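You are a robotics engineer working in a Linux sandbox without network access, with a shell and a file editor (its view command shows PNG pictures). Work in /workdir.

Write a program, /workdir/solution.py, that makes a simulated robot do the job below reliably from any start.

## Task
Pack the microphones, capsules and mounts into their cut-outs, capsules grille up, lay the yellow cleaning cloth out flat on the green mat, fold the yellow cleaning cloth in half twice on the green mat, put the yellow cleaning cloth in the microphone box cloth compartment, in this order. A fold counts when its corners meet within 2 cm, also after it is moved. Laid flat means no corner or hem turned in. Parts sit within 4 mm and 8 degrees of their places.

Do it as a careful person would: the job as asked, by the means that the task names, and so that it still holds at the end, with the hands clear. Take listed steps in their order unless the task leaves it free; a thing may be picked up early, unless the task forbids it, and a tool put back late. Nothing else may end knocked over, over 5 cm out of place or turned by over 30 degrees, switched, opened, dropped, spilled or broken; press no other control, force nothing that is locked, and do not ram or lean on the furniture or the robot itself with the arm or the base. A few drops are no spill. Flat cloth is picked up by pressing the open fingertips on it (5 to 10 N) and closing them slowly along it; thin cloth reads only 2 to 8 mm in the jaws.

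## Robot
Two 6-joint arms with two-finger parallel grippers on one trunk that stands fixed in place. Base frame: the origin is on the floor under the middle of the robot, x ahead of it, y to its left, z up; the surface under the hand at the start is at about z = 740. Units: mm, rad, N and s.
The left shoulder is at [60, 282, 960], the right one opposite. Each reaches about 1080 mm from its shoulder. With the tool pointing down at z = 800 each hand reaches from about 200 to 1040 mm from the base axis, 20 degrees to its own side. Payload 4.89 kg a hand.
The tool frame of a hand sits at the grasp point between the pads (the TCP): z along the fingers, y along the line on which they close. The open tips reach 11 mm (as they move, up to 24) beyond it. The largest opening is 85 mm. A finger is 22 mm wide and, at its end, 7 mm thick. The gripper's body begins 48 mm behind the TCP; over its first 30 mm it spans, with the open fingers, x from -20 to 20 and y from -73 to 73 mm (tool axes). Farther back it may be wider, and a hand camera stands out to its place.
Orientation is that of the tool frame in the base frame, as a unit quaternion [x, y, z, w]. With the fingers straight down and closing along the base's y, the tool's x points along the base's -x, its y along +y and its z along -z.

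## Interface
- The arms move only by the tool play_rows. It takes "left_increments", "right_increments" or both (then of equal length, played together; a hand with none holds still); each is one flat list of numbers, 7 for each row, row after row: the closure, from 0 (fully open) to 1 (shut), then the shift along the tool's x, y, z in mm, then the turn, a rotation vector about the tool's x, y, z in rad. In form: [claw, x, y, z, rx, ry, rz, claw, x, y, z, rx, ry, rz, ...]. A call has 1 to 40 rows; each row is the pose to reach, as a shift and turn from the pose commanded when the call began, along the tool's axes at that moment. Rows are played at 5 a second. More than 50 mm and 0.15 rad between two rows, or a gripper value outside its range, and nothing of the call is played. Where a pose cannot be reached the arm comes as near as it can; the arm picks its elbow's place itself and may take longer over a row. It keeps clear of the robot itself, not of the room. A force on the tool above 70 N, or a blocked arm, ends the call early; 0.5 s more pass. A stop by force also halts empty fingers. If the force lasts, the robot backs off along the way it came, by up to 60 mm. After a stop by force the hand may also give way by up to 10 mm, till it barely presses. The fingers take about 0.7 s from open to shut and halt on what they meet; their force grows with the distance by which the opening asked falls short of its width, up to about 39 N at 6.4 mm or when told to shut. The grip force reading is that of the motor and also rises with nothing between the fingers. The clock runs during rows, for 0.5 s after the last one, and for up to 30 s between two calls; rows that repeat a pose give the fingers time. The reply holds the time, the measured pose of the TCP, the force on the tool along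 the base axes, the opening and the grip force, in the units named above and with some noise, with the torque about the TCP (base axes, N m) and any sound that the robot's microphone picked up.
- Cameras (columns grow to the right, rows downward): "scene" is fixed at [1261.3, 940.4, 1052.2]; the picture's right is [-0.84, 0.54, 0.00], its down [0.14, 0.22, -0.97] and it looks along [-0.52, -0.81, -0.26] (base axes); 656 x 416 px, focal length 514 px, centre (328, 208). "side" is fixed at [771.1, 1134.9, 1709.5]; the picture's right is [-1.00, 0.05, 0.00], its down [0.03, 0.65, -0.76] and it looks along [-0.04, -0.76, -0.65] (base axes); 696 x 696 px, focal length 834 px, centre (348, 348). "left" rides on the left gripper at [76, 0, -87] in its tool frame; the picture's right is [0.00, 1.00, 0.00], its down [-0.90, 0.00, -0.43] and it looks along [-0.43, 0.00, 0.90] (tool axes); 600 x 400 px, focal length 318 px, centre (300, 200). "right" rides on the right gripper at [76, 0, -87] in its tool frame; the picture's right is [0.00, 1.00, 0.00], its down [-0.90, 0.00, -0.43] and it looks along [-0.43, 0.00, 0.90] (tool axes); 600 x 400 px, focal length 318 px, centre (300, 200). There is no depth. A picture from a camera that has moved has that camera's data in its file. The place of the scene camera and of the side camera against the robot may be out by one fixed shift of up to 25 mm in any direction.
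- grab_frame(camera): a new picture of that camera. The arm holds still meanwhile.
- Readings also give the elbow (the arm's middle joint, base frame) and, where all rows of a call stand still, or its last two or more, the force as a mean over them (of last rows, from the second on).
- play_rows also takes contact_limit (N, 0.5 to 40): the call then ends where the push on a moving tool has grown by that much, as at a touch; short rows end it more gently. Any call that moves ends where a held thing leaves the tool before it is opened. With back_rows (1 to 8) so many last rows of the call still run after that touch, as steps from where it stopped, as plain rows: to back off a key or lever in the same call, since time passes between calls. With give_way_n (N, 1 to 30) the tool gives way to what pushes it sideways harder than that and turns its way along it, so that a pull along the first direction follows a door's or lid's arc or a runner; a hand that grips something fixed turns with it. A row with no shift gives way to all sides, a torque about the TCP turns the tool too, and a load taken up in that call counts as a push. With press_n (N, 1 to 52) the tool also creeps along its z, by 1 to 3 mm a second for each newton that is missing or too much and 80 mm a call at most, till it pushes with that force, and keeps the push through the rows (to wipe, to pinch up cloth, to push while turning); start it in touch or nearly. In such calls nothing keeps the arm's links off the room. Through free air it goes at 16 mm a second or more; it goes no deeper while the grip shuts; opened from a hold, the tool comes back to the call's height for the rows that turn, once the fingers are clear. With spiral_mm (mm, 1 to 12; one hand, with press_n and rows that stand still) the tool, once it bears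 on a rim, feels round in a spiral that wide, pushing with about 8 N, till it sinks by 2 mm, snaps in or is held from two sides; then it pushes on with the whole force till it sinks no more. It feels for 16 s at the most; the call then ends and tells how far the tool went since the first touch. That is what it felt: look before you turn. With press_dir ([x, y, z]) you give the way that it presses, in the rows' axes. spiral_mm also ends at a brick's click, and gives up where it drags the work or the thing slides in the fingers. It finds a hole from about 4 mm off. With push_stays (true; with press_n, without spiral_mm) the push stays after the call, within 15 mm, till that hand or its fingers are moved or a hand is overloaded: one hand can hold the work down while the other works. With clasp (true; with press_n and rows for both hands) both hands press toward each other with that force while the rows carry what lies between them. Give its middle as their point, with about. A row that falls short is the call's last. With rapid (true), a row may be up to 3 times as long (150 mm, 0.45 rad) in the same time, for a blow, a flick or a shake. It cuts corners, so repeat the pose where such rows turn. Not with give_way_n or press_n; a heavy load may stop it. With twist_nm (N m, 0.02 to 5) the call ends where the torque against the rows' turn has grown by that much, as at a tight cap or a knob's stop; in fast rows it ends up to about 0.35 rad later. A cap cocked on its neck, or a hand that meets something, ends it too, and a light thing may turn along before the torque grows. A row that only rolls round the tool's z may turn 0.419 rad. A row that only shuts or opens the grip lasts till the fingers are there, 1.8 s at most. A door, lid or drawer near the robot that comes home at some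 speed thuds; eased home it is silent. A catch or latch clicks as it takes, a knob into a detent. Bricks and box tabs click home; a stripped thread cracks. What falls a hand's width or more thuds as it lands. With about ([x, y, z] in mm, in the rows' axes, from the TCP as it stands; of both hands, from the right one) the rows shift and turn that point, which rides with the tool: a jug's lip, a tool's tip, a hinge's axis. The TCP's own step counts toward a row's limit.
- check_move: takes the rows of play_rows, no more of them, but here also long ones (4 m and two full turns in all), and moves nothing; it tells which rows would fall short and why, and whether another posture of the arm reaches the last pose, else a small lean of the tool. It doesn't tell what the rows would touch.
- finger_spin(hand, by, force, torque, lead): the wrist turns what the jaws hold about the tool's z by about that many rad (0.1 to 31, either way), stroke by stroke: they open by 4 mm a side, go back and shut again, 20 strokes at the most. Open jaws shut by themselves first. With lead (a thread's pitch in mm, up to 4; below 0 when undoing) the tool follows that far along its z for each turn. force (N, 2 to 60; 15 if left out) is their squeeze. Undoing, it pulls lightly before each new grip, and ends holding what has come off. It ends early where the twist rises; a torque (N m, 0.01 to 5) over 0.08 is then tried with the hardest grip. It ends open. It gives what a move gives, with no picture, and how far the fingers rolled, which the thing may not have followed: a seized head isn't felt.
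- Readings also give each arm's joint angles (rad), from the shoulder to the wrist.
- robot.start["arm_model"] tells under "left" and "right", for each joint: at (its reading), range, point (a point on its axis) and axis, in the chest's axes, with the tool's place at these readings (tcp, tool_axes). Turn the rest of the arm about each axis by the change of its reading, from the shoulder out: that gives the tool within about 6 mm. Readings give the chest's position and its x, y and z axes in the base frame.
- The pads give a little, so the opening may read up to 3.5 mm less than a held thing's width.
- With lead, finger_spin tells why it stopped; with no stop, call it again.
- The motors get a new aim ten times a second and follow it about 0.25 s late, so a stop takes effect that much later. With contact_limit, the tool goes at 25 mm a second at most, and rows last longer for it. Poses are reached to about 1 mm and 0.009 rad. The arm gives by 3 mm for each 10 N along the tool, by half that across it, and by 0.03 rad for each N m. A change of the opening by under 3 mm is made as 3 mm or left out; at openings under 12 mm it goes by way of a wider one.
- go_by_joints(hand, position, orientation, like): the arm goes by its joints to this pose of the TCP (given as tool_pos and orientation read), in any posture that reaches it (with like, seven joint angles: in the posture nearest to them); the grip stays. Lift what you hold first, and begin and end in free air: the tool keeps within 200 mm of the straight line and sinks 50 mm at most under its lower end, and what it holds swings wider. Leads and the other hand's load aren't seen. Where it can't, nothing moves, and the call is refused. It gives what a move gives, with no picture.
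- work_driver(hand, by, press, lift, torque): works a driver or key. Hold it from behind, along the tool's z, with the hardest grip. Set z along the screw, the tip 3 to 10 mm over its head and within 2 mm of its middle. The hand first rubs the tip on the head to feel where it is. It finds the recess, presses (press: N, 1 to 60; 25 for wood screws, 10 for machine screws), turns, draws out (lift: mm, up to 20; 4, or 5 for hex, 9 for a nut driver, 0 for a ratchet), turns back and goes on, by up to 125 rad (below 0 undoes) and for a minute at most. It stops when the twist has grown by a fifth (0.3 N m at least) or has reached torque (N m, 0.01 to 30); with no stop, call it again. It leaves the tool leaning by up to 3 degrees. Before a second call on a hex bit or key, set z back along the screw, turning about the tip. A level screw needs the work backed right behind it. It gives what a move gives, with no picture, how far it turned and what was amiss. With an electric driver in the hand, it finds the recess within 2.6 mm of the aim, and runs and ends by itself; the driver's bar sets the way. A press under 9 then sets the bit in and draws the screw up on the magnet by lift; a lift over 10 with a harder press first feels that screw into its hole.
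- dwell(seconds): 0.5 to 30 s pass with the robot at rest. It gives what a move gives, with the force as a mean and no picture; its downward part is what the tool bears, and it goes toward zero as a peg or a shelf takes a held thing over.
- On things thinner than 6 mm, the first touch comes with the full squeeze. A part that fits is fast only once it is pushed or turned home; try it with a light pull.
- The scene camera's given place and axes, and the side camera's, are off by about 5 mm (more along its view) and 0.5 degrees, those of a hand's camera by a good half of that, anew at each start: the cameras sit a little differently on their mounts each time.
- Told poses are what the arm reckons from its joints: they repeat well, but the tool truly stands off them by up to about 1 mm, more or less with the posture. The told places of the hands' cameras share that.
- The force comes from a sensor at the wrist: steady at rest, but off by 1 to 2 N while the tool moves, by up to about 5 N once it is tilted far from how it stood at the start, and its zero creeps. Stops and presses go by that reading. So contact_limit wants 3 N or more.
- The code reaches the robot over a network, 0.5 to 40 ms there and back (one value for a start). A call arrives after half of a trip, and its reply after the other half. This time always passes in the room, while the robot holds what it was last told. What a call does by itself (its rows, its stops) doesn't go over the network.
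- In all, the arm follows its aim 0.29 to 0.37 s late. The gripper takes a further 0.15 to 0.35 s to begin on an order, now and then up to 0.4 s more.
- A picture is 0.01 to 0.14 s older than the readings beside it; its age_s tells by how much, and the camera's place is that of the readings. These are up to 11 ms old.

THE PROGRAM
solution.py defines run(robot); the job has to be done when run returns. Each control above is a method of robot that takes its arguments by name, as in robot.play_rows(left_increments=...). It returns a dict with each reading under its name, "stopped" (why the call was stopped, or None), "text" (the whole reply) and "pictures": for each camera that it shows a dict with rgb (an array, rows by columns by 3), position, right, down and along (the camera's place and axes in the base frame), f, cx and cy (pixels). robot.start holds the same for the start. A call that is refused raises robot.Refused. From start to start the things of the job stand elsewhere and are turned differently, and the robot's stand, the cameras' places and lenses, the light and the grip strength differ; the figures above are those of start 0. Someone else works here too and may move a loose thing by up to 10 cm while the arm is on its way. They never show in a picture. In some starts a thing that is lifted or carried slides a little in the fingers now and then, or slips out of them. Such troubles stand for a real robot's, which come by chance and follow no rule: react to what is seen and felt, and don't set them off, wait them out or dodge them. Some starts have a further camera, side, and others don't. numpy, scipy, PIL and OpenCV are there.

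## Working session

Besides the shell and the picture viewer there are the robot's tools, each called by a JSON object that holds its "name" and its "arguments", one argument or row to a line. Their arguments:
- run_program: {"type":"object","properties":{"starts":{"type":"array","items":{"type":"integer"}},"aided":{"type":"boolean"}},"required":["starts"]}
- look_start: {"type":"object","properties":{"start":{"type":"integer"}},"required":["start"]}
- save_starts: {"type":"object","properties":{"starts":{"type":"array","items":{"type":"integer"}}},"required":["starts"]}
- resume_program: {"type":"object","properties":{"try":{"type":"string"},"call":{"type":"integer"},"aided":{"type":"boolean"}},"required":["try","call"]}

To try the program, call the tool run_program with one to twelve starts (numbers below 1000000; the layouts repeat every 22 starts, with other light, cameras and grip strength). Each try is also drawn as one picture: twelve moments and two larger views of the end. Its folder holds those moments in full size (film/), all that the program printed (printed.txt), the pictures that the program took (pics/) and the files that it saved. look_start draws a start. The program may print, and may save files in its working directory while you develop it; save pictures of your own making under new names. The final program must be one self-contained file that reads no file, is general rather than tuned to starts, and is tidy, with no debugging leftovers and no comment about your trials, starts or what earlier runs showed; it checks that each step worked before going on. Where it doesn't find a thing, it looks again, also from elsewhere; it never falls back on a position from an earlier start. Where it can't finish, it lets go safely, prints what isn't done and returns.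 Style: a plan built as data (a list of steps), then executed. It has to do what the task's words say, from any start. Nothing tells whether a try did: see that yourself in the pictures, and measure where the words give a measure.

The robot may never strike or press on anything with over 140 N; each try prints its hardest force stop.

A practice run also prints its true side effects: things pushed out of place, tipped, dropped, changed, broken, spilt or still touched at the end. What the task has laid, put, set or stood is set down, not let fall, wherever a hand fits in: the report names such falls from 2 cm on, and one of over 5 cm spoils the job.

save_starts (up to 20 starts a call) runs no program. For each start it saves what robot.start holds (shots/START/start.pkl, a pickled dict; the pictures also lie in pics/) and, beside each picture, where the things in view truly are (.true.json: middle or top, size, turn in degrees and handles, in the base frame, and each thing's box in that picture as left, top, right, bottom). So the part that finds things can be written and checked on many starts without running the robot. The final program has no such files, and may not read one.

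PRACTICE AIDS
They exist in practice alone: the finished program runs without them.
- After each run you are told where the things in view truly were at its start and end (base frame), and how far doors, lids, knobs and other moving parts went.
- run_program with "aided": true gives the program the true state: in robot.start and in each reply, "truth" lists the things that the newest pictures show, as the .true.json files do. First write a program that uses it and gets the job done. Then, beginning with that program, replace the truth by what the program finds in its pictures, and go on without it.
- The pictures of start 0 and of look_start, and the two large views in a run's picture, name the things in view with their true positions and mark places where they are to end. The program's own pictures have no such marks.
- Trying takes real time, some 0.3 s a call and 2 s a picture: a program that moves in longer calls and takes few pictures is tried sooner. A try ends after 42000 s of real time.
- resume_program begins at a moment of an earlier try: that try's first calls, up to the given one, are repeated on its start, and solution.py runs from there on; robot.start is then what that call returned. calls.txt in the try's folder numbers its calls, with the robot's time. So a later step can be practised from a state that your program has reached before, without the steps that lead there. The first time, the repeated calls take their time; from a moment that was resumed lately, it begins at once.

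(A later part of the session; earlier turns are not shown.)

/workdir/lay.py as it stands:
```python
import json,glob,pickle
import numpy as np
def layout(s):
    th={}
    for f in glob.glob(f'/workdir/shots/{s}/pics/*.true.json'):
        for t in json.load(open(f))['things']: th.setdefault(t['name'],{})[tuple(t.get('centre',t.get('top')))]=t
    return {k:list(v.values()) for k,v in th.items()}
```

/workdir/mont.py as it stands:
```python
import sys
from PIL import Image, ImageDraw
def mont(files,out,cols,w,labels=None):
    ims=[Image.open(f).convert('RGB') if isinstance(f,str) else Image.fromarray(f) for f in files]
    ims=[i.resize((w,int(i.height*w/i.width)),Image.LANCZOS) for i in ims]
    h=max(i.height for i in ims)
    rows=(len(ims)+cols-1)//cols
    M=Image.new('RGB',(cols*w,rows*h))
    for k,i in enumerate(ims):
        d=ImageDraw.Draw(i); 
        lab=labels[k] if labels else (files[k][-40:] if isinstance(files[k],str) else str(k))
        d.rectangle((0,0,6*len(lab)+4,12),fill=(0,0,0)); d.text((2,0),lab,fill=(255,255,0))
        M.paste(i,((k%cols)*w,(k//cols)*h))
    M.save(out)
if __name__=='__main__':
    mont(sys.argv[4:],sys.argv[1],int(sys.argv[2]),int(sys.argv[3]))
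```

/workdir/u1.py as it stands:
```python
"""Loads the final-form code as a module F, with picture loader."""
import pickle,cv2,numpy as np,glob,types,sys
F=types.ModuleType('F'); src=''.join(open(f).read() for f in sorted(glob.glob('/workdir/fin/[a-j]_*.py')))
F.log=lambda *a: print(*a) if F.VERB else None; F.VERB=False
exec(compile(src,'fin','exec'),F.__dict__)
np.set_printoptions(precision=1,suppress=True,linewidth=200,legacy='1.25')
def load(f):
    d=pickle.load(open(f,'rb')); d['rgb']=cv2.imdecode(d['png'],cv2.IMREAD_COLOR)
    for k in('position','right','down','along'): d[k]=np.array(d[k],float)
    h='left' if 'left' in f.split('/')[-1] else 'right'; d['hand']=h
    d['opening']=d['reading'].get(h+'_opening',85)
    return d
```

```bash
cd /workdir; for s in 2200 2201 2202 2207 2212 2214 2218 2219 2220; do echo "=== $s"; grep -E "PEEK|SLIDE|EDGE|MEASURED|STOW|FAILED|POSES|edge|STAGE.*(fold|stowed)|MEET|parking" runs/039_start$s/log.txt | cut -c1-330 | uniq | head -24; done
```

```text
=== 2200
parking [ -53.8 -421.1] [ 75.8 -41.8 -62.9   0. ]
STEP find the table's edge
edge -214.0
STAGE {'name': 'fold1', 'pic': 57, 't': 784.5, 'true': [[-170.0, -42.0, 1.0], [-170.0, -43.0, 1.0], [128.0, -45.0, 1.0], [121.0, -42.0, 2.0]], 'open': 0.52, 'top': 9.0, 'spread': 298.0, 'spread3': 298.0, 'area': 0.523, 'quad': [[-175.0, -190.0], [125.0, -190.0], [128.0, -42.0], [-173.0, -40.0]], 'gaps': [1.2, 0.6, 6.0, 3.5]}
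MEASURED [ 3.2 -1.3  3.6  1.2] [1.2, 0.6, 6.0, 3.5]
SLIDE [65.1 -1.2] 0.2
POSES [0.22, 0.15]
STAGE {'name': 'fold1', 'pic': 58, 't': 802.9, 'true': [[-229.0, -45.0, -11.0], [-228.0, -45.0, -11.0], [63.0, -31.0, 1.0], [56.0, -30.0, 2.0]], 'open': 0.51, 'top': 9.0, 'spread': 292.0, 'spread3': 293.0, 'area': 0.506, 'quad': [[-230.0, -192.0], [69.0, -177.0], [62.0, -29.0], [-222.0, -43.0]], 'gaps': [4.1, 1.3, 5.6, 1.0]}
SLIDE [ 4.3 11.4] -2.7
POSES [0.22, 0.15]
STAGE {'name': 'fold1', 'pic': 59, 't': 820.4, 'true': [[-230.0, -44.0, -12.0], [-229.0, -44.0, -11.0], [60.0, -37.0, 1.0], [54.0, -35.0, 2.0]], 'open': 0.5, 'top': 9.0, 'spread': 291.0, 'spread3': 291.0, 'area': 0.501, 'quad': [[-230.0, -190.0], [64.0, -183.0], [60.0, -34.0], [-223.0, -41.0]], 'gaps': [5.2, 2.0, 5.4, 1.0]}
SLIDE [0.2 6.1] -1.4
POSES [0.3, 0.5]
EDGE [(2.4, 16.2), (2.0, 22.2)]
PEEK gripped 60 [[-233.0, -46.0, 22.0], [-230.0, -46.0, 19.0], [58.0, -38.0, 1.0], [51.0, -36.0, 2.0]] sp 292.0 [[-220.0, -53.0, 7.0], [-221.0, -178.0, 7.0]] [2.4, 2.0]
PEEK laid 61 [[46.0, -38.0, 28.0], [45.0, -38.0, 26.0], [59.0, -38.0, 3.0], [55.0, -35.0, 6.0]] sp 28.0 [[35.0, -46.0, 11.0], [44.0, -171.0, 13.0]] [2.0, 2.0]
STAGE {'name': 'fold2', 'pic': 62, 't': 851.5, 'true': [[60.0, -35.0, 7.0], [55.0, -36.0, 6.0], [59.0, -38.0, 2.0], [56.0, -35.0, 2.0]], 'open': 0.27, 'top': 12.0, 'spread': 5.0, 'spread3': 7.0, 'area': 0.262, 'quad': [[-88.0, -184.0], [61.0, -184.0], [61.0, -34.0], [-88.0, -35.0]], 'gaps': [2.5, 1.6, 3.0, 2.6]}
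MEASURED [0.7 2.1 0.8 1. ] [2.5, 1.6, 3.0, 2.6]
SLIDE [157.7   5.7] -0.2
POSES [0.19, 0.16]
STAGE {'name': 'fold2', 'pic': 63, 't': 868.0, 'true': [[-96.0, -41.0, 6.0], [-102.0, -40.0, 6.0], [-97.0, -43.0, 2.0], [-101.0, -40.0, 2.0]], 'open': 0.24, 'top': 9.0, 'spread': 6.0, 'spread3': 7.0, 'area': 0.236, 'quad': [[-229.0, -188.0], [-96.0, -191.0], [-96.0, -39.0], [-233.0, -41.0]], 'gaps': [3.6, 1.9, 3.0, 1.3]}
SLIDE [ 0.8 -0.3] 0.1
POSES [0.27, 0.21]
STOW -5 180 -0.5
=== 2201
parking [  30.  -365.3] [ 175.  -116.    11.4  -10. ]
STEP find the table's edge
edge -215.0
MEET -10 8
MEET -20 8
MEET -84 131
FAILED lay the cloth out flat the cloth is out of reach
=== 2202
parking [  53.8 -365.4] [ 277.9 -118.7  -76.5  -20. ]
STEP find the table's edge
edge -214.0
STAGE {'name': 'fold1', 'pic': 47, 't': 421.7, 'true': [[-168.0, -42.0, 3.0], [-162.0, -46.0, 1.0], [131.0, -48.0, 1.0], [122.0, -42.0, 2.0]], 'open': 0.51, 'top': 9.0, 'spread': 299.0, 'spread3': 299.0, 'area': 0.521, 'quad': [[-171.0, -190.0], [129.0, -190.0], [132.0, -42.0], [-168.0, -40.0]], 'gaps': [2.6, -0.0, 6.3, 0.8]}
MEASURED [ 2.6 -1.   2.4  0.6] [2.6, -0.0, 6.3, 0.8]
SLIDE [69.6 -1.3] 0.2
POSES [0.22, 0.15]
STAGE {'name': 'fold1', 'pic': 48, 't': 440.0, 'true': [[-225.0, -37.0, 2.0], [-219.0, -42.0, 1.0], [73.0, -68.0, 1.0], [65.0, -62.0, 2.0]], 'open': 0.51, 'top': 8.0, 'spread': 299.0, 'spread3': 299.0, 'area': 0.512, 'quad': [[-233.0, -184.0], [59.0, -209.0], [74.0, -62.0], [-224.0, -36.0]], 'gaps': [5.0, 0.5, 6.5, 1.7]}
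SLIDE [  6.  -20.6] 4.9
POSES [0.22, 0.2]
STAGE {'name': 'fold1', 'pic': 49, 't': 457.6, 'true': [[-226.0, -37.0, 2.0], [-219.0, -41.0, 1.0], [71.0, -69.0, 1.0], [64.0, -63.0, 2.0]], 'open': 0.5, 'top': 9.0, 'spread': 299.0, 'spread3': 299.0, 'area': 0.511, 'quad': [[-232.0, -182.0], [57.0, -210.0], [73.0, -63.0], [-225.0, -34.0]], 'gaps': [5.9, 0.7, 6.1, 2.5]}
SLIDE [  4.2 -21.8] 5.5
POSES [0.22, 0.2]
STAGE {'name': 'fold1', 'pic': 50, 't': 475.1, 'true': [[-226.0, -37.0, 2.0], [-219.0, -41.0, 1.0], [71.0, -69.0, 1.0], [64.0, -63.0, 2.0]], 'open': 0.51, 'top': 9.0, 'spread': 299.0, 'spread3': 299.0, 'area': 0.511, 'quad': [[-233.0, -183.0], [56.0, -210.0], [72.0, -63.0], [-225.0, -35.0]], 'gaps': [5.5, 0.5, 6.9, 2.0]}
SLIDE [  3.8 -21.9] 5.5
POSES [0.22, 0.2]
STAGE {'name': 'fold1', 'pic': 51, 't': 492.7, 'true': [[-226.0, -37.0, 2.0], [-219.0, -41.0, 1.0], [71.0, -69.0, 1.0], [64.0, -63.0, 2.0]], 'open': 0.5, 'top': 9.0, 'spread': 299.0, 'spread3': 299.0, 'area': 0.511, 'quad': [[-233.0, -183.0], [57.0, -210.0], [73.0, -63.0], [-225.0, -34.0]], 'gaps': [5.8, 0.4, 6.6, 2.3]}
SLIDE [  4.1 -21.4] 5.4
POSES [0.22, 0.2]
STAGE {'name': 'fold1', 'pic': 52, 't': 510.2, 'true': [[-226.0, -37.0, 2.0], [-219.0, -41.0, 1.0], [71.0, -69.0, 1.0], [64.0, -63.0, 2.0]], 'open': 0.5, 'top': 9.0, 'spread': 299.0, 'spread3': 299.0, 'area': 0.51, 'quad': [[-233.0, -183.0], [56.0, -210.0], [73.0, -63.0], [-225.0, -35.0]], 'gaps': [6.1, 0.3, 6.7, 2.2]}
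FAILED fold it in half again the cloth does not slide to the table's edge as it is
STAGE {'name': 'fold1', 'pic': 60, 't': 774.9, 'true': [[-166.0, -43.0, 9.0], [-164.0, -44.0, 2.0], [129.0, -47.0, 1.0], [126.0, -43.0, 1.0]], 'open': 0.49, 'top': 10.0, 'spread': 294.0, 'spread3': 294.0, 'area': 0.524, 'quad': [[-174.0, -188.0], [127.0, -190.0], [130.0, -41.0], [-168.0, -39.0]], 'gaps': [3.5, 1.0, 5.6, 1.1]}
MEASURED [3.8 0.7 1.  1.1] [3.5, 1.0, 5.6, 1.1]
SLIDE [68.  -0.7] 0.4
=== 2207
parking [ -65.7 -418.9] [ 325.2 -179.4  -95.1  -35. ]
STEP find the table's edge
edge -214.0
STAGE {'name': 'fold1', 'pic': 49, 't': 544.3, 'true': [[-169.0, -47.0, 1.0], [122.0, -43.0, 2.0], [129.0, -43.0, 4.0], [-162.0, -40.0, 5.0]], 'open': 0.49, 'top': 9.0, 'spread': 298.0, 'spread3': 298.0, 'area': 0.522, 'quad': [[-170.0, -190.0], [128.0, -189.0], [130.0, -41.0], [-170.0, -39.0]], 'gaps': [2.8, 2.1, 0.3, 5.4]}
MEASURED [ 1.8 -0.6  2.3  1.7] [2.8, 2.1, 0.3, 5.4]
SLIDE [69.1 -0.1] 0.1
POSES [0.22, 0.15]
STAGE {'name': 'fold1', 'pic': 50, 't': 562.9, 'true': [[-234.0, -49.0, -9.0], [56.0, -46.0, 2.0], [62.0, -45.0, 4.0], [-231.0, -42.0, 0.0]], 'open': 0.51, 'top': 7.0, 'spread': 296.0, 'spread3': 297.0, 'area': 0.508, 'quad': [[-233.0, -189.0], [60.0, -192.0], [63.0, -43.0], [-230.0, -41.0]], 'gaps': [-6.2, 2.2, 1.1, 2.0]}
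SLIDE [ 1.5 -2.5] 0.5
POSES [0.34, 0.5]
EDGE [(2.1, 18.2), (2.1, 13.9)]
PEEK gripped 51 [[-232.0, -50.0, 18.0], [54.0, -47.0, 2.0], [60.0, -46.0, 4.0], [-229.0, -43.0, 16.0]] sp 292.0 [[-220.0, -53.0, 7.0], [-221.0, -177.0, 7.0]] [2.1, 2.1]
PEEK laid 52 [[51.0, -53.0, 27.0], [55.0, -48.0, 0.0], [61.0, -47.0, 2.0], [48.0, -46.0, 22.0]] sp 28.0 [[43.0, -55.0, 12.0], [38.0, -180.0, 13.0]] [2.3, 2.1]
STAGE {'name': 'fold2', 'pic': 53, 't': 587.4, 'true': [[62.0, -49.0, 4.0], [53.0, -46.0, 1.0], [59.0, -46.0, 1.0], [60.0, -44.0, 2.0]], 'open': 0.26, 'top': 19.0, 'spread': 9.0, 'spread3': 9.0, 'area': 0.26, 'quad': [[-87.0, -191.0], [64.0, -192.0], [65.0, -43.0], [-81.0, -40.0]], 'gaps': [1.5, 3.6, 4.9, 1.1]}
MEASURED [ 2.  -0.3 -2.6  2.2] [1.5, 3.6, 4.9, 1.1]
SLIDE [162.   -2.9] 0.8
POSES [0.22, 0.16]
STAGE {'name': 'fold2', 'pic': 54, 't': 604.3, 'true': [[-101.0, -47.0, 3.0], [-109.0, -45.0, 1.0], [-101.0, -45.0, 1.0], [-103.0, -43.0, 2.0]], 'open': 0.25, 'top': 8.0, 'spread': 7.0, 'spread3': 7.0, 'area': 0.249, 'quad': [[-241.0, -189.0], [-97.0, -189.0], [-98.0, -42.0], [-243.0, -42.0]], 'gaps': [3.1, 3.2, 3.8, 2.2]}
SLIDE [ 0.5 -0.8] 0.2
POSES [0.27, 0.21]
STOW -4 0 -0.5
EDGE [(3.9, 23.1), (2.8, 16.4)]
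PEEK gripped 56 [[-106.0, -45.0, 5.0], [-108.0, -45.0, 1.0], [-101.0, -44.0, 1.0], [-106.0, -43.0, 3.0]] sp 6.0 [[-220.0, -53.0, 7.0], [-219.0, -177.0, 7.0]] [3.9, 2.8]
PEEK laid 57 [[-0.0, -420.0, 13.0], [-5.0, -417.0, 9.0], [4.0, -417.0, 9.0], [0.0, -417.0, 12.0]] sp 9.0 [[-110.0, -423.0, 22.0], [-118.0, -546.0, 22.0]] [3.9, 2.8]
=== 2212
parking [  28.5 -359.4] [321.4 -63.6 -63.7 -55. ]
STEP find the table's edge
edge -214.0
FAILED fold the cloth in half the hands can't reach the line of the fold
=== 2214
parking [ -39.6 -435.5] [ 360.1 -179.5  -94.9  -45. ]
STEP find the table's edge
edge -215.0
STAGE {'name': 'fold1', 'pic': 52, 't': 543.2, 'true': [[122.0, -42.0, 1.0], [-164.0, -52.0, 2.0], [-167.0, -49.0, 1.0], [125.0, -45.0, 1.0]], 'open': 0.49, 'top': 14.0, 'spread': 292.0, 'spread3': 292.0, 'area': 0.515, 'quad': [[-171.0, -192.0], [129.0, -188.0], [126.0, -39.0], [-169.0, -45.0]], 'gaps': [10.4, 1.7, 4.4, 4.6]}
MEASURED [ 2.7 -0.  -1.1 -0.9] [10.4, 1.7, 4.4, 4.6]
SLIDE [69.7  1. ] -0.9
POSES [0.22, 0.15]
STAGE {'name': 'fold1', 'pic': 53, 't': 561.8, 'true': [[65.0, -34.0, 1.0], [-222.0, -52.0, -1.0], [-220.0, -46.0, -1.0], [68.0, -38.0, 1.0]], 'open': 0.51, 'top': 14.0, 'spread': 290.0, 'spread3': 290.0, 'area': 0.513, 'quad': [[-222.0, -192.0], [76.0, -180.0], [70.0, -32.0], [-225.0, -43.0]], 'gaps': [9.4, 2.2, 4.8, 8.6]}
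SLIDE [14.9  8.9] -2.3
POSES [0.22, 0.15]
STAGE {'name': 'fold1', 'pic': 54, 't': 579.7, 'true': [[65.0, -34.0, 1.0], [-224.0, -53.0, -2.0], [-221.0, -45.0, -1.0], [68.0, -38.0, 1.0]], 'open': 0.51, 'top': 13.0, 'spread': 292.0, 'spread3': 292.0, 'area': 0.514, 'quad': [[-222.0, -192.0], [76.0, -180.0], [70.0, -31.0], [-226.0, -44.0]], 'gaps': [8.6, 2.3, 4.7, 9.1]}
SLIDE [14.8  9.2] -2.3
POSES [0.22, 0.15]
STAGE {'name': 'fold1', 'pic': 55, 't': 597.6, 'true': [[65.0, -34.0, 1.0], [-225.0, -54.0, -2.0], [-221.0, -46.0, -1.0], [68.0, -38.0, 1.0]], 'open': 0.51, 'top': 13.0, 'spread': 293.0, 'spread3': 293.0, 'area': 0.515, 'quad': [[-223.0, -192.0], [76.0, -180.0], [70.0, -31.0], [-228.0, -44.0]], 'gaps': [8.7, 2.3, 5.1, 9.7]}
SLIDE [14.7  9.1] -2.4
POSES [0.22, 0.15]
STAGE {'name': 'fold1', 'pic': 56, 't': 615.5, 'true': [[65.0, -34.0, 1.0], [-225.0, -54.0, -2.0], [-221.0, -46.0, -1.0], [68.0, -38.0, 1.0]], 'open': 0.51, 'top': 13.0, 'spread': 293.0, 'spread3': 293.0, 'area': 0.515, 'quad': [[-222.0, -192.0], [76.0, -180.0], [70.0, -31.0], [-227.0, -44.0]], 'gaps': [8.5, 2.6, 5.3, 9.2]}
SLIDE [14.9  9.2] -2.3
POSES [0.22, 0.15]
STAGE {'name': 'fold1', 'pic': 57, 't': 633.4, 'true': [[65.0, -34.0, 1.0], [-225.0, -54.0, -2.0], [-221.0, -46.0, -1.0], [68.0, -38.0, 1.0]], 'open': 0.51, 'top': 13.0, 'spread': 293.0, 'spread3': 293.0, 'area': 0.515, 'quad': [[-222.0, -192.0], [76.0, -180.0], [70.0, -31.0], [-227.0, -44.0]], 'gaps': [8.4, 2.3, 5.0, 9.6]}
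FAILED fold it in half again the cloth does not slide to the table's edge as it is
MEET -11 16
MEET -8 21
MEET -33 13
=== 2218
parking [  53.5 -366.6] [151.7 -82.   45.3   5. ]
STEP find the table's edge
edge -215.0
STAGE {'name': 'fold1', 'pic': 52, 't': 568.0, 'true': [[-165.0, -78.0, 1.0], [131.0, -91.0, 1.0], [134.0, -88.0, 3.0], [-152.0, -68.0, 9.0]], 'open': 0.5, 'top': 15.0, 'spread': 299.0, 'spread3': 299.0, 'area': 0.514, 'quad': [[-170.0, -213.0], [125.0, -231.0], [137.0, -85.0], [-166.0, -61.0]], 'gaps': [3.8, 12.6, 4.4, 12.6]}
MEASURED [-1.5 -2.6  7.3  2.7] [3.8, 12.6, 4.4, 12.6]
FAILED fold the cloth in half the cloth's sides and corners do not meet as they should
MEET -73 109
FAILED lay the cloth out flat the cloth is out of reach
=== 2219
parking [  82.7 -365.6] [340.  -69.2 -69.4 -65. ]
STEP find the table's edge
edge -214.0
STAGE {'name': 'fold1', 'pic': 56, 't': 755.5, 'true': [[131.0, -43.0, 1.0], [120.0, -45.0, 17.0], [-165.0, -44.0, 7.0], [-165.0, -45.0, 1.0]], 'open': 0.5, 'top': 17.0, 'spread': 296.0, 'spread3': 296.0, 'area': 0.523, 'quad': [[-171.0, -188.0], [129.0, -187.0], [130.0, -39.0], [-170.0, -38.0]], 'gaps': [1.5, 0.7, 3.1, 5.2]}
MEASURED [3.8 0.  2.6 1.1] [1.5, 0.7, 3.1, 5.2]
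SLIDE [68.5  1.9] 0.0
POSES [0.22, 0.15]
STAGE {'name': 'fold1', 'pic': 57, 't': 774.1, 'true': [[64.0, -44.0, 1.0], [52.0, -46.0, 17.0], [-234.0, -47.0, -5.0], [-231.0, -47.0, -9.0]], 'open': 0.49, 'top': 17.0, 'spread': 298.0, 'spread3': 298.0, 'area': 0.51, 'quad': [[-231.0, -189.0], [62.0, -188.0], [62.0, -40.0], [-232.0, -39.0]], 'gaps': [-6.8, 0.4, 2.5, 8.0]}
SLIDE [0.5 0.9] -0.0
POSES [0.23, 0.5]
EDGE [(1.9, 25.2), (2.4, 17.0)]
PEEK gripped 58 [[62.0, -45.0, 1.0], [51.0, -46.0, 17.0], [-231.0, -48.0, 19.0], [-230.0, -48.0, 17.0]] sp 294.0 [[-219.0, -51.0, 7.0], [-221.0, -177.0, 7.0]] [1.9, 2.4]
PEEK laid 59 [[62.0, -45.0, 1.0], [56.0, -44.0, 8.0], [47.0, -51.0, 22.0], [46.0, -50.0, 22.0]] sp 27.0 [[40.0, -52.0, 10.0], [39.0, -176.0, 13.0]] [1.9, 2.4]
STAGE {'name': 'fold2', 'pic': 60, 't': 803.5, 'true': [[63.0, -46.0, 1.0], [56.0, -44.0, 8.0], [59.0, -47.0, 8.0], [53.0, -46.0, 10.0]], 'open': 0.26, 'top': 13.0, 'spread': 10.0, 'spread3': 13.0, 'area': 0.26, 'quad': [[-92.0, -187.0], [57.0, -191.0], [60.0, -41.0], [-88.0, -38.0]], 'gaps': [2.3, 1.8, 3.8, 2.2]}
MEASURED [ 1.3  1.2 -0.5  0.4] [2.3, 1.8, 3.8, 2.2]
SLIDE [155.9  -1.3] 1.3
POSES [0.22, 0.15]
STAGE {'name': 'fold2', 'pic': 61, 't': 821.1, 'true': [[-95.0, -44.0, 1.0], [-101.0, -43.0, 7.0], [-99.0, -45.0, 7.0], [-104.0, -44.0, 10.0]], 'open': 0.24, 'top': 12.0, 'spread': 10.0, 'spread3': 13.0, 'area': 0.24, 'quad': [[-233.0, -188.0], [-97.0, -190.0], [-97.0, -39.0], [-237.0, -41.0]], 'gaps': [3.8, 2.4, 3.8, 2.8]}
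SLIDE [0.5 0.3] 0.1
POSES [0.23, 0.52]
STOW 92 180 0.5
EDGE [(10.8, 33.4), (2.7, 32.9)]
PEEK gripped 63 [[-94.0, -48.0, 1.0], [-101.0, -47.0, 11.0], [-100.0, -51.0, 10.0], [-108.0, -48.0, 11.0]] sp 17.0 [[-219.0, -53.0, 7.0], [-221.0, -176.0, 7.0]] [10.8, 2.7]
PEEK laid 64 [[-63.0, -286.0, 9.0], [-60.0, -289.0, 21.0], [-52.0, -288.0, 17.0], [-62.0, -306.0, 18.0]] sp 22.0 [[-47.0, -409.0, 22.0], [76.0, -405.0, 22.0]] [2.7, 2.7]
=== 2220
parking [  86.6 -359.8] [148.7 -40.3 -19.1  10. ]
STEP find the table's edge
edge -214.0
STAGE {'name': 'fold1', 'pic': 66, 't': 951.0, 'true': [[-169.0, -46.0, 3.0], [125.0, -48.0, 1.0], [130.0, -45.0, 8.0], [-161.0, -49.0, 3.0]], 'open': 0.5, 'top': 12.0, 'spread': 298.0, 'spread3': 298.0, 'area': 0.519, 'quad': [[-167.0, -191.0], [127.0, -184.0], [133.0, -39.0], [-170.0, -41.0]], 'gaps': [2.7, -0.4, 3.4, 4.9]}
MEASURED [-2.4 -2.5  6.3  2.1] [2.7, -0.4, 3.4, 4.9]
SLIDE [70.1  3.2] -0.8
POSES [0.22, 0.16]
STAGE {'name': 'fold1', 'pic': 67, 't': 969.5, 'true': [[-214.0, -47.0, 2.0], [80.0, -33.0, 1.0], [77.0, -24.0, 6.0], [-215.0, -53.0, 3.0]], 'open': 0.5, 'top': 13.0, 'spread': 296.0, 'spread3': 296.0, 'area': 0.515, 'quad': [[-206.0, -195.0], [91.0, -164.0], [82.0, -18.0], [-215.0, -45.0]], 'gaps': [3.8, -0.9, 4.4, 3.6]}
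SLIDE [26.5 23.8] -5.6
POSES [0.22, 0.15]
STAGE {'name': 'fold1', 'pic': 68, 't': 987.4, 'true': [[-221.0, -47.0, 2.0], [71.0, -35.0, 1.0], [68.0, -26.0, 6.0], [-224.0, -54.0, 3.0]], 'open': 0.5, 'top': 14.0, 'spread': 295.0, 'spread3': 295.0, 'area': 0.517, 'quad': [[-216.0, -195.0], [82.0, -168.0], [73.0, -21.0], [-223.0, -46.0]], 'gaps': [3.5, 0.6, 4.1, 3.9]}
SLIDE [17.6 20.5] -5.1
POSES [0.22, 0.15]
STAGE {'name': 'fold1', 'pic': 69, 't': 1005.1, 'true': [[-232.0, -50.0, -2.0], [61.0, -31.0, 1.0], [57.0, -21.0, 6.0], [-233.0, -58.0, -2.0]], 'open': 0.5, 'top': 14.0, 'spread': 295.0, 'spread3': 295.0, 'area': 0.514, 'quad': [[-222.0, -198.0], [74.0, -161.0], [63.0, -15.0], [-232.0, -48.0]], 'gaps': [4.5, -0.7, 6.0, 4.8]}
SLIDE [ 8.5 26.5] -6.8
POSES [0.22, 0.15]
STAGE {'name': 'fold1', 'pic': 70, 't': 1023.3, 'true': [[-234.0, -51.0, -3.0], [59.0, -30.0, 1.0], [54.0, -20.0, 6.0], [-236.0, -58.0, -2.0]], 'open': 0.5, 'top': 14.0, 'spread': 296.0, 'spread3': 296.0, 'area': 0.513, 'quad': [[-223.0, -199.0], [72.0, -160.0], [61.0, -14.0], [-234.0, -48.0]], 'gaps': [4.1, -0.3, 5.9, 5.7]}
SLIDE [ 6.4 27.5] -7.0
POSES [0.22, 0.15]
STAGE {'name': 'fold1', 'pic': 71, 't': 1041.6, 'true': [[-234.0, -51.0, -4.0], [58.0, -30.0, 1.0], [54.0, -20.0, 6.0], [-236.0, -58.0, -3.0]], 'open': 0.5, 'top': 14.0, 'spread': 295.0, 'spread3': 295.0, 'area': 0.513, 'quad': [[-224.0, -198.0], [71.0, -160.0], [60.0, -14.0], [-234.0, -48.0]], 'gaps': [4.3, 0.0, 6.3, 5.5]}
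FAILED fold it in half again the cloth does not slide to the table's edge as it is
```

```bash
cd /workdir; for s in 2202 2220 2207; do echo "=== $s"; grep -n -A14 -m2 "^SLIDE" runs/039_start$s/log.txt | cut -c1-260 | grep -v STAGE; done; cat u5.py; cat u4.py
```

```text
=== 2202
285:SLIDE [69.6 -1.3] 0.2
286-POSES [0.22, 0.15]
287-  #189 t=428.2 n=28 l [731.4, 379.9, 773.3] F[-0.3, 0.5, 0.7] o39.3 g0.1 r [649.4, 300.4, 774.4] F[-0.2, -0.4, -0.1] o40.0 g0.1
288-  #190 t=431.4 n=13 l [681.4, 428.2, 765.0] F[0.7, -0.2, 4.1] o39.3 g0.1 r [602.5, 351.6, 765.3] F[0.7, -2.3, 4.4] o40.3 g0.6
289-  #191 t=433.1 n=5 l [681.2, 428.5, 834.0] F[0.7, 0.2, 1.2] o39.3 g0.0 r [602.8, 350.6, 832.4] F[-0.1, -0.9, -0.1] o40.0 g0.0
290-  #192 t=434.1 n=2 l [732.2, 477.5, 863.3] F[0.1, -0.2, 1.2] o39.3 g0.1 r [552.0, 302.0, 862.3] F[0.0, -0.9, -0.4] o40.0 g0.0
291-  #193 t=440.0 n=26 l [707.1, 339.0, 1005.1] F[0.2, 0.2, 0.9] o83.7 g0.2 r [397.2, -378.0, 1059.9] F[0.3, -0.3, 0.2] o82.7 g0.2
292-  #194 pic p048 left [[659, 482, 742], [660, 474, 741], [848, 250, 741], [847, 260, 742]] 0.51 748.0
294:SLIDE [  6.  -20.6] 4.9
295-POSES [0.22, 0.2]
296-  #195 t=446.6 n=28 l [690.9, 421.1, 773.3] F[0.1, 0.1, 1.6] o39.5 g0.0 r [600.4, 346.6, 771.0] F[-0.3, -1.2, -0.1] o42.1 g0.1
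297-  #196 t=449.0 n=9 l [682.9, 428.9, 766.9] F[0.1, 0.1, 0.7] o39.5 g0.0 r [601.0, 349.4, 765.7] F[1.1, -1.8, 6.0] o39.3 g1.7
298-  #197 t=450.7 n=5 l [682.5, 429.0, 837.2] F[0.4, 1.0, 1.0] o39.5 g0.1 r [600.9, 349.8, 832.2] F[0.0, -1.2, 0.0] o38.7 g0.1
299-  #198 t=451.7 n=2 l [733.5, 478.3, 866.7] F[-0.3, 0.2, 1.5] o39.5 g0.0 r [550.8, 300.7, 861.8] F[-0.3, -1.1, -0.5] o38.7 g0.0
300-  #199 t=457.6 n=26 l [707.1, 338.7, 1006.1] F[0.5, 0.3, 0.3] o85.3 g0.1 r [403.4, -378.2, 1061.4] F[-0.2, -0.5, -0.2] o85.3 g0.0
301-  #200 pic p049 left [[659, 483, 742], [660, 475, 741], [846, 250, 741], [845, 260, 742]] 0.5 749.0
303-SLIDE [  4.2 -21.8] 5.5
304-POSES [0.22, 0.2]
305-  #201 t=464.1 n=28 l [689.6, 422.3, 773.8] F[0.5, 0.2, 1.1] o40.3 g0.1 r [599.2, 350.1, 771.0] F[0.1, -1.2, -0.2] o40.0 g0.1
306-  #202 t=466.6 n=9 l [681.8, 429.0, 767.2] F[0.8, 0.7, 1.7] o40.3 g0.0 r [600.2, 351.0, 765.6] F[-1.4, -1.4, 5.1] o40.3 g0.4
307-  #203 t=468.2 n=5 l [681.3, 429.0, 837.4] F[0.3, 0.2, 0.8] o40.3 g0.0 r [600.5, 350.2, 832.2] F[-0.2, -1.0, -0.4] o40.0 g0.1
308-  #204 t=469.3 n=2 l [732.4, 477.4, 866.9] F[0.0, -0.2, 0.4] o40.3 g0.0 r [549.4, 301.0, 862.8] F[0.1, -1.2, -0.5] o40.0 g0.1
=== 2220
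535:SLIDE [70.1  3.2] -0.8
536-POSES [0.22, 0.16]
537-  #379 t=957.6 n=28 l [734.0, 236.6, 773.8] F[0.2, 0.0, 1.2] o40.4 g0.0 r [651.0, 161.4, 773.7] F[-1.6, 0.2, 1.5] o40.0 g0.1
538-  #380 t=961.0 n=14 l [684.9, 285.0, 764.8] F[0.9, -1.4, 4.7] o40.4 g0.3 r [602.0, 213.3, 764.8] F[0.1, -0.6, 4.0] o40.0 g0.4
539-  #381 t=962.7 n=5 l [684.4, 284.5, 833.6] F[0.2, -0.2, 0.3] o40.4 g0.0 r [601.8, 212.6, 833.1] F[-1.4, 0.2, 1.1] o40.0 g0.0
540-  #382 t=963.7 n=2 l [737.2, 330.0, 862.8] F[0.1, 0.2, 0.4] o40.4 g0.1 r [549.1, 166.9, 862.5] F[-1.1, 0.4, 1.2] o40.0 g0.1
541-  #383 t=969.5 n=26 l [708.1, 196.5, 1004.3] F[0.5, -0.3, 0.6] o83.6 g0.0 r [402.4, -379.7, 1061.6] F[-1.4, 0.5, 2.0] o84.8 g0.0
542-  #384 pic p067 left [[661, 326, 742], [879, 129, 741], [883, 137, 746], [656, 323, 743]] 0.5 753.0
544:SLIDE [26.5 23.8] -5.6
545-POSES [0.22, 0.15]
546-  #385 t=976.1 n=28 l [700.6, 271.8, 773.7] F[0.2, 0.0, 0.9] o39.6 g0.2 r [625.0, 188.1, 772.6] F[-0.8, 0.5, 0.9] o40.0 g0.1
547-  #386 t=978.9 n=11 l [683.1, 285.9, 765.2] F[0.7, 0.3, 4.5] o39.6 g0.2 r [601.9, 211.4, 765.0] F[-0.5, -1.0, 4.0] o40.0 g0.0
548-  #387 t=980.5 n=5 l [683.0, 285.8, 832.7] F[0.7, -0.2, 0.3] o39.6 g0.2 r [601.3, 211.5, 833.0] F[-1.1, -0.3, 0.3] o40.0 g0.0
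549-  #388 t=981.6 n=2 l [735.5, 332.7, 862.4] F[0.2, -0.4, 0.9] o39.6 g0.1 r [549.8, 164.2, 863.3] F[-0.7, 0.7, 1.4] o40.0 g0.0
550-  #389 t=987.4 n=26 l [709.8, 196.9, 1003.6] F[0.6, -0.2, 0.5] o83.6 g0.0 r [398.8, -376.9, 1064.3] F[-0.8, 0.8, 0.4] o85.2 g0.1
551-  #390 pic p068 left [[656, 331, 742], [871, 133, 741], [875, 142, 746], [649, 328, 743]] 0.5 754.0
553-SLIDE [17.6 20.5] -5.1
554-POSES [0.22, 0.15]
555-  #391 t=994.0 n=28 l [695.1, 278.5, 773.7] F[0.2, -0.2, 1.0] o39.6 g0.1 r [617.4, 193.9, 771.8] F[-0.8, 0.0, 1.2] o40.4 g0.1
556-  #392 t=996.6 n=10 l [684.1, 287.0, 765.0] F[1.4, -0.6, 4.0] o39.6 g0.7 r [601.6, 210.7, 764.5] F[-0.9, 0.0, 3.0] o40.4 g0.3
557-  #393 t=998.2 n=5 l [683.9, 287.2, 832.5] F[0.5, -0.4, 0.5] o39.6 g0.0 r [601.7, 210.8, 833.7] F[-1.0, 0.4, 1.0] o40.4 g0.1
558-  #394 t=999.2 n=2 l [735.7, 334.5, 862.8] F[0.5, -0.7, 0.6] o39.6 g0.1 r [549.9, 163.0, 863.4] F[-0.5, -0.2, 0.8] o40.4 g0.0
=== 2207
372:SLIDE [69.1 -0.1] 0.1
373-POSES [0.22, 0.15]
374-  #255 t=550.9 n=28 l [733.3, 310.9, 773.8] F[-0.7, -0.4, 0.5] o40.0 g0.1 r [651.5, 229.4, 774.1] F[-0.7, 0.8, 0.0] o39.1 g0.1
375-  #256 t=554.2 n=13 l [683.5, 357.9, 765.2] F[-0.5, -2.0, 5.2] o40.5 g1.4 r [603.6, 279.4, 765.0] F[0.7, -0.4, 4.9] o39.6 g0.7
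376-  #257 t=555.9 n=5 l [682.9, 358.5, 832.9] F[-0.8, 0.0, 0.1] o40.5 g0.0 r [603.5, 278.8, 831.6] F[-0.2, 1.5, -0.5] o39.1 g0.0
377-  #258 t=557.0 n=2 l [732.6, 407.7, 863.3] F[-0.7, -0.8, 0.0] o40.5 g0.0 r [553.3, 229.7, 862.1] F[-0.5, 1.0, 0.2] o39.1 g0.1
378-  #259 t=562.9 n=26 l [708.2, 267.6, 1004.0] F[-0.5, 0.4, -0.1] o85.1 g0.1 r [397.8, -377.4, 1062.6] F[0.1, 0.2, -0.1] o84.9 g0.0
379-  #260 pic p050 left [[645, 409, 731], [853, 207, 742], [858, 203, 744], [653, 412, 740]] 0.51 747.0
381:SLIDE [ 1.5 -2.5] 0.5
382-POSES [0.34, 0.5]
383-  #261 t=569.5 n=27 l [624.0, 419.0, 745.9] F[2.0, 0.2, -0.1] o60.5 g0.0 r [532.5, 328.0, 742.2] F[-1.0, -0.1, 0.5] o59.6 g0.1
384-  #262 t=571.2 n=5 l [652.5, 390.5, 746.2] F[2.5, 0.3, 0.2] o60.5 g0.1 r [561.0, 299.3, 742.4] F[-1.2, 0.3, 0.9] o59.6 g0.1
385-  #263 t=573.5 n=8 l [636.2, 405.2, 762.2] F[2.4, 0.3, 0.1] o7.1 g0.0 r [544.6, 311.8, 757.7] F[-0.6, 0.4, 0.8] o8.1 g0.0
386-  #264 t=574.7 n=1 l [636.0, 405.1, 762.7] F[2.9, -0.3, 2.7] o2.1 g18.2 r [544.7, 312.3, 760.3] F[-0.1, -0.5, 4.4] o2.1 g13.9
387-EDGE [(2.1, 18.2), (2.1, 13.9)]
388-  #265 pic p051 left [[646, 407, 758], [851, 207, 742], [856, 204, 744], [653, 410, 756]] 0.51 758.0
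389-PEEK gripped 51 [[-232.0, -50.0, 18.0], [54.0, -47.0, 2.0], [60.0, -46.0, 4.0], [-229.0, -43.0, 16.0]] sp 292.0 [[-220.0, -53.0, 7.0], [-221.0, -177.0, 7.0]] [2.1, 2.1]
390-  #266 t=579.5 n=20 l [841.2, 196.9, 773.1] F[-0.6, 0.7, 4.9] o2.3 g18.3 r [744.5, 107.3, 768.8] F[-1.4, 1.3, 0.0] o2.1 g14.2
391-  #267 pic p052 left [[844, 205, 767], [851, 206, 740], [856, 202, 742], [848, 212, 762]] 0.26 767.0
392-PEEK laid 52 [[51.0, -53.0, 27.0], [55.0, -48.0, 0.0], [61.0, -47.0, 2.0], [48.0, -46.0, 22.0]] sp 28.0 [[43.0, -55.0, 12.0], [38.0, -180.0, 13.0]] [2.3, 2.1]
393-  #268 t=582.4 n=11 l [857.0, 181.4, 836.2] F[-0.5, -0.1, 1.6] o16.3 g0.0 r [760.8, 91.1, 833.7] F[-1.6, 1.1, 0.0] o16.1 g0.1
394-  #269 t=583.5 n=2 l [905.6, 229.6, 866.9] F[0.2, 0.1, 1.7] o16.3 g0.1 r [709.5, 43.3, 863.9] F[-1.7, 1.3, -0.6] o16.1 g0.1
395-  #270 t=587.4 n=16 l [768.3, 191.4, 945.0] F[-0.1, 0.3, 0.8] o84.9 g0.1 r [398.0, -377.0, 1062.8] F[0.2, 0.7, 0.0] o85.1 g0.0
"""u5.py RUN cols half scale s:p,p ... : top views round the cloth with true corners"""
from u1 import *
from lay import layout
from t7 import matpose
from mont import mont
ims=[];labs=[]; half=float(sys.argv[3]); sc=float(sys.argv[4])
for a in sys.argv[5:]:
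    s,ks=a.split(':'); r=f'runs/{sys.argv[1]}_start{s}'; m=matpose(layout(int(s)%22))
    for k in map(int,ks.split(',')):
        p=load(glob.glob(f'{r}/p{k:03d}_*.pkl')[0]); p['opening']=85
        c=[t for t in p['truth'] if t['name']=='yellow cleaning cloth'][0]; cs=np.array(c['own_corners'],float)
        mid=np.array(c.get('centre') or c.get('middle'),float); z=np.median(cs[:,2])-740+1
        ch=F.Chart(p,np.r_[mid[:2],m[2]],half,z,sc); im=np.ascontiguousarray(ch.rgb.astype(np.uint8))
        for i,q in enumerate(ch.cell(cs)): cv2.circle(im,tuple(q.round().astype(int).tolist()),2,[(255,0,0),(0,0,255),(255,255,255),(0,0,0)][i],-1)
        ims.append(np.ascontiguousarray(im.transpose(1,0,2)[::-1,::-1])); labs.append(f"{s}:{k} {c['lies_open']} z{(cs[:,2]-740).astype(int).tolist()} top{c['top_z']-740:.0f}")
mont(ims,'v/a.jpg',int(sys.argv[2]),ims[0].shape[1],labs)
"""Event table for final-form runs."""
import sys,glob,re,numpy as np
run=sys.argv[1]; ds=[f'runs/{run}_start{s}' for s in sys.argv[2:]] or sorted(glob.glob(f'runs/{run}_*'))
for d in ds:
    out=[]; t=0
    for l in open(d+'/log.txt'):
        l=l.strip(); m=re.match(r'#\d+ t=([\d.]+)',l)
        if m: t=float(m[1])
        if l.startswith('STAGE'):
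            s=eval(l[6:])
            if s['name']=='look': out.append(f"[{s['pic']}:{s.get('area',0):.2f}{'/'+'.'.join(str(int(max(g,0))) for g in s['gaps']) if s.get('area',0)>.85 else ''}]")
            else: out.append(f"<{s['name']} p{s['pic']} sp{s['spread']:.0f} top{s['top']:.0f}>")
        elif l.startswith('STEP lay'): out.append(f'\n  LAY@{t:.0f}')
        elif l.startswith('SPREAD'): w=l.split(); out.append(f"S{w[1]}:{w[2]}")
        elif l.startswith(('DRAW','FETCH')): out.append(l.split()[0])
        elif l.startswith(('LOST','MEET','EDGE','SLIDE','STOW','MEASURED','Trace','lost it')): out.append(re.sub(r'\s+',' ',l)[:75])
        elif l.startswith('FAILED'): out.append('FAIL '+l[7:22])
        elif l.startswith('PINCH') and (l.split()[1]!='0' or l.split()[2]!='1'): out.append('P'+re.sub(r"[ '{}]|eft|ight",'',l[6:]))
    print(d[14:],int(d[14:])%22,' '.join(out),f'END {t:.0f}')
```

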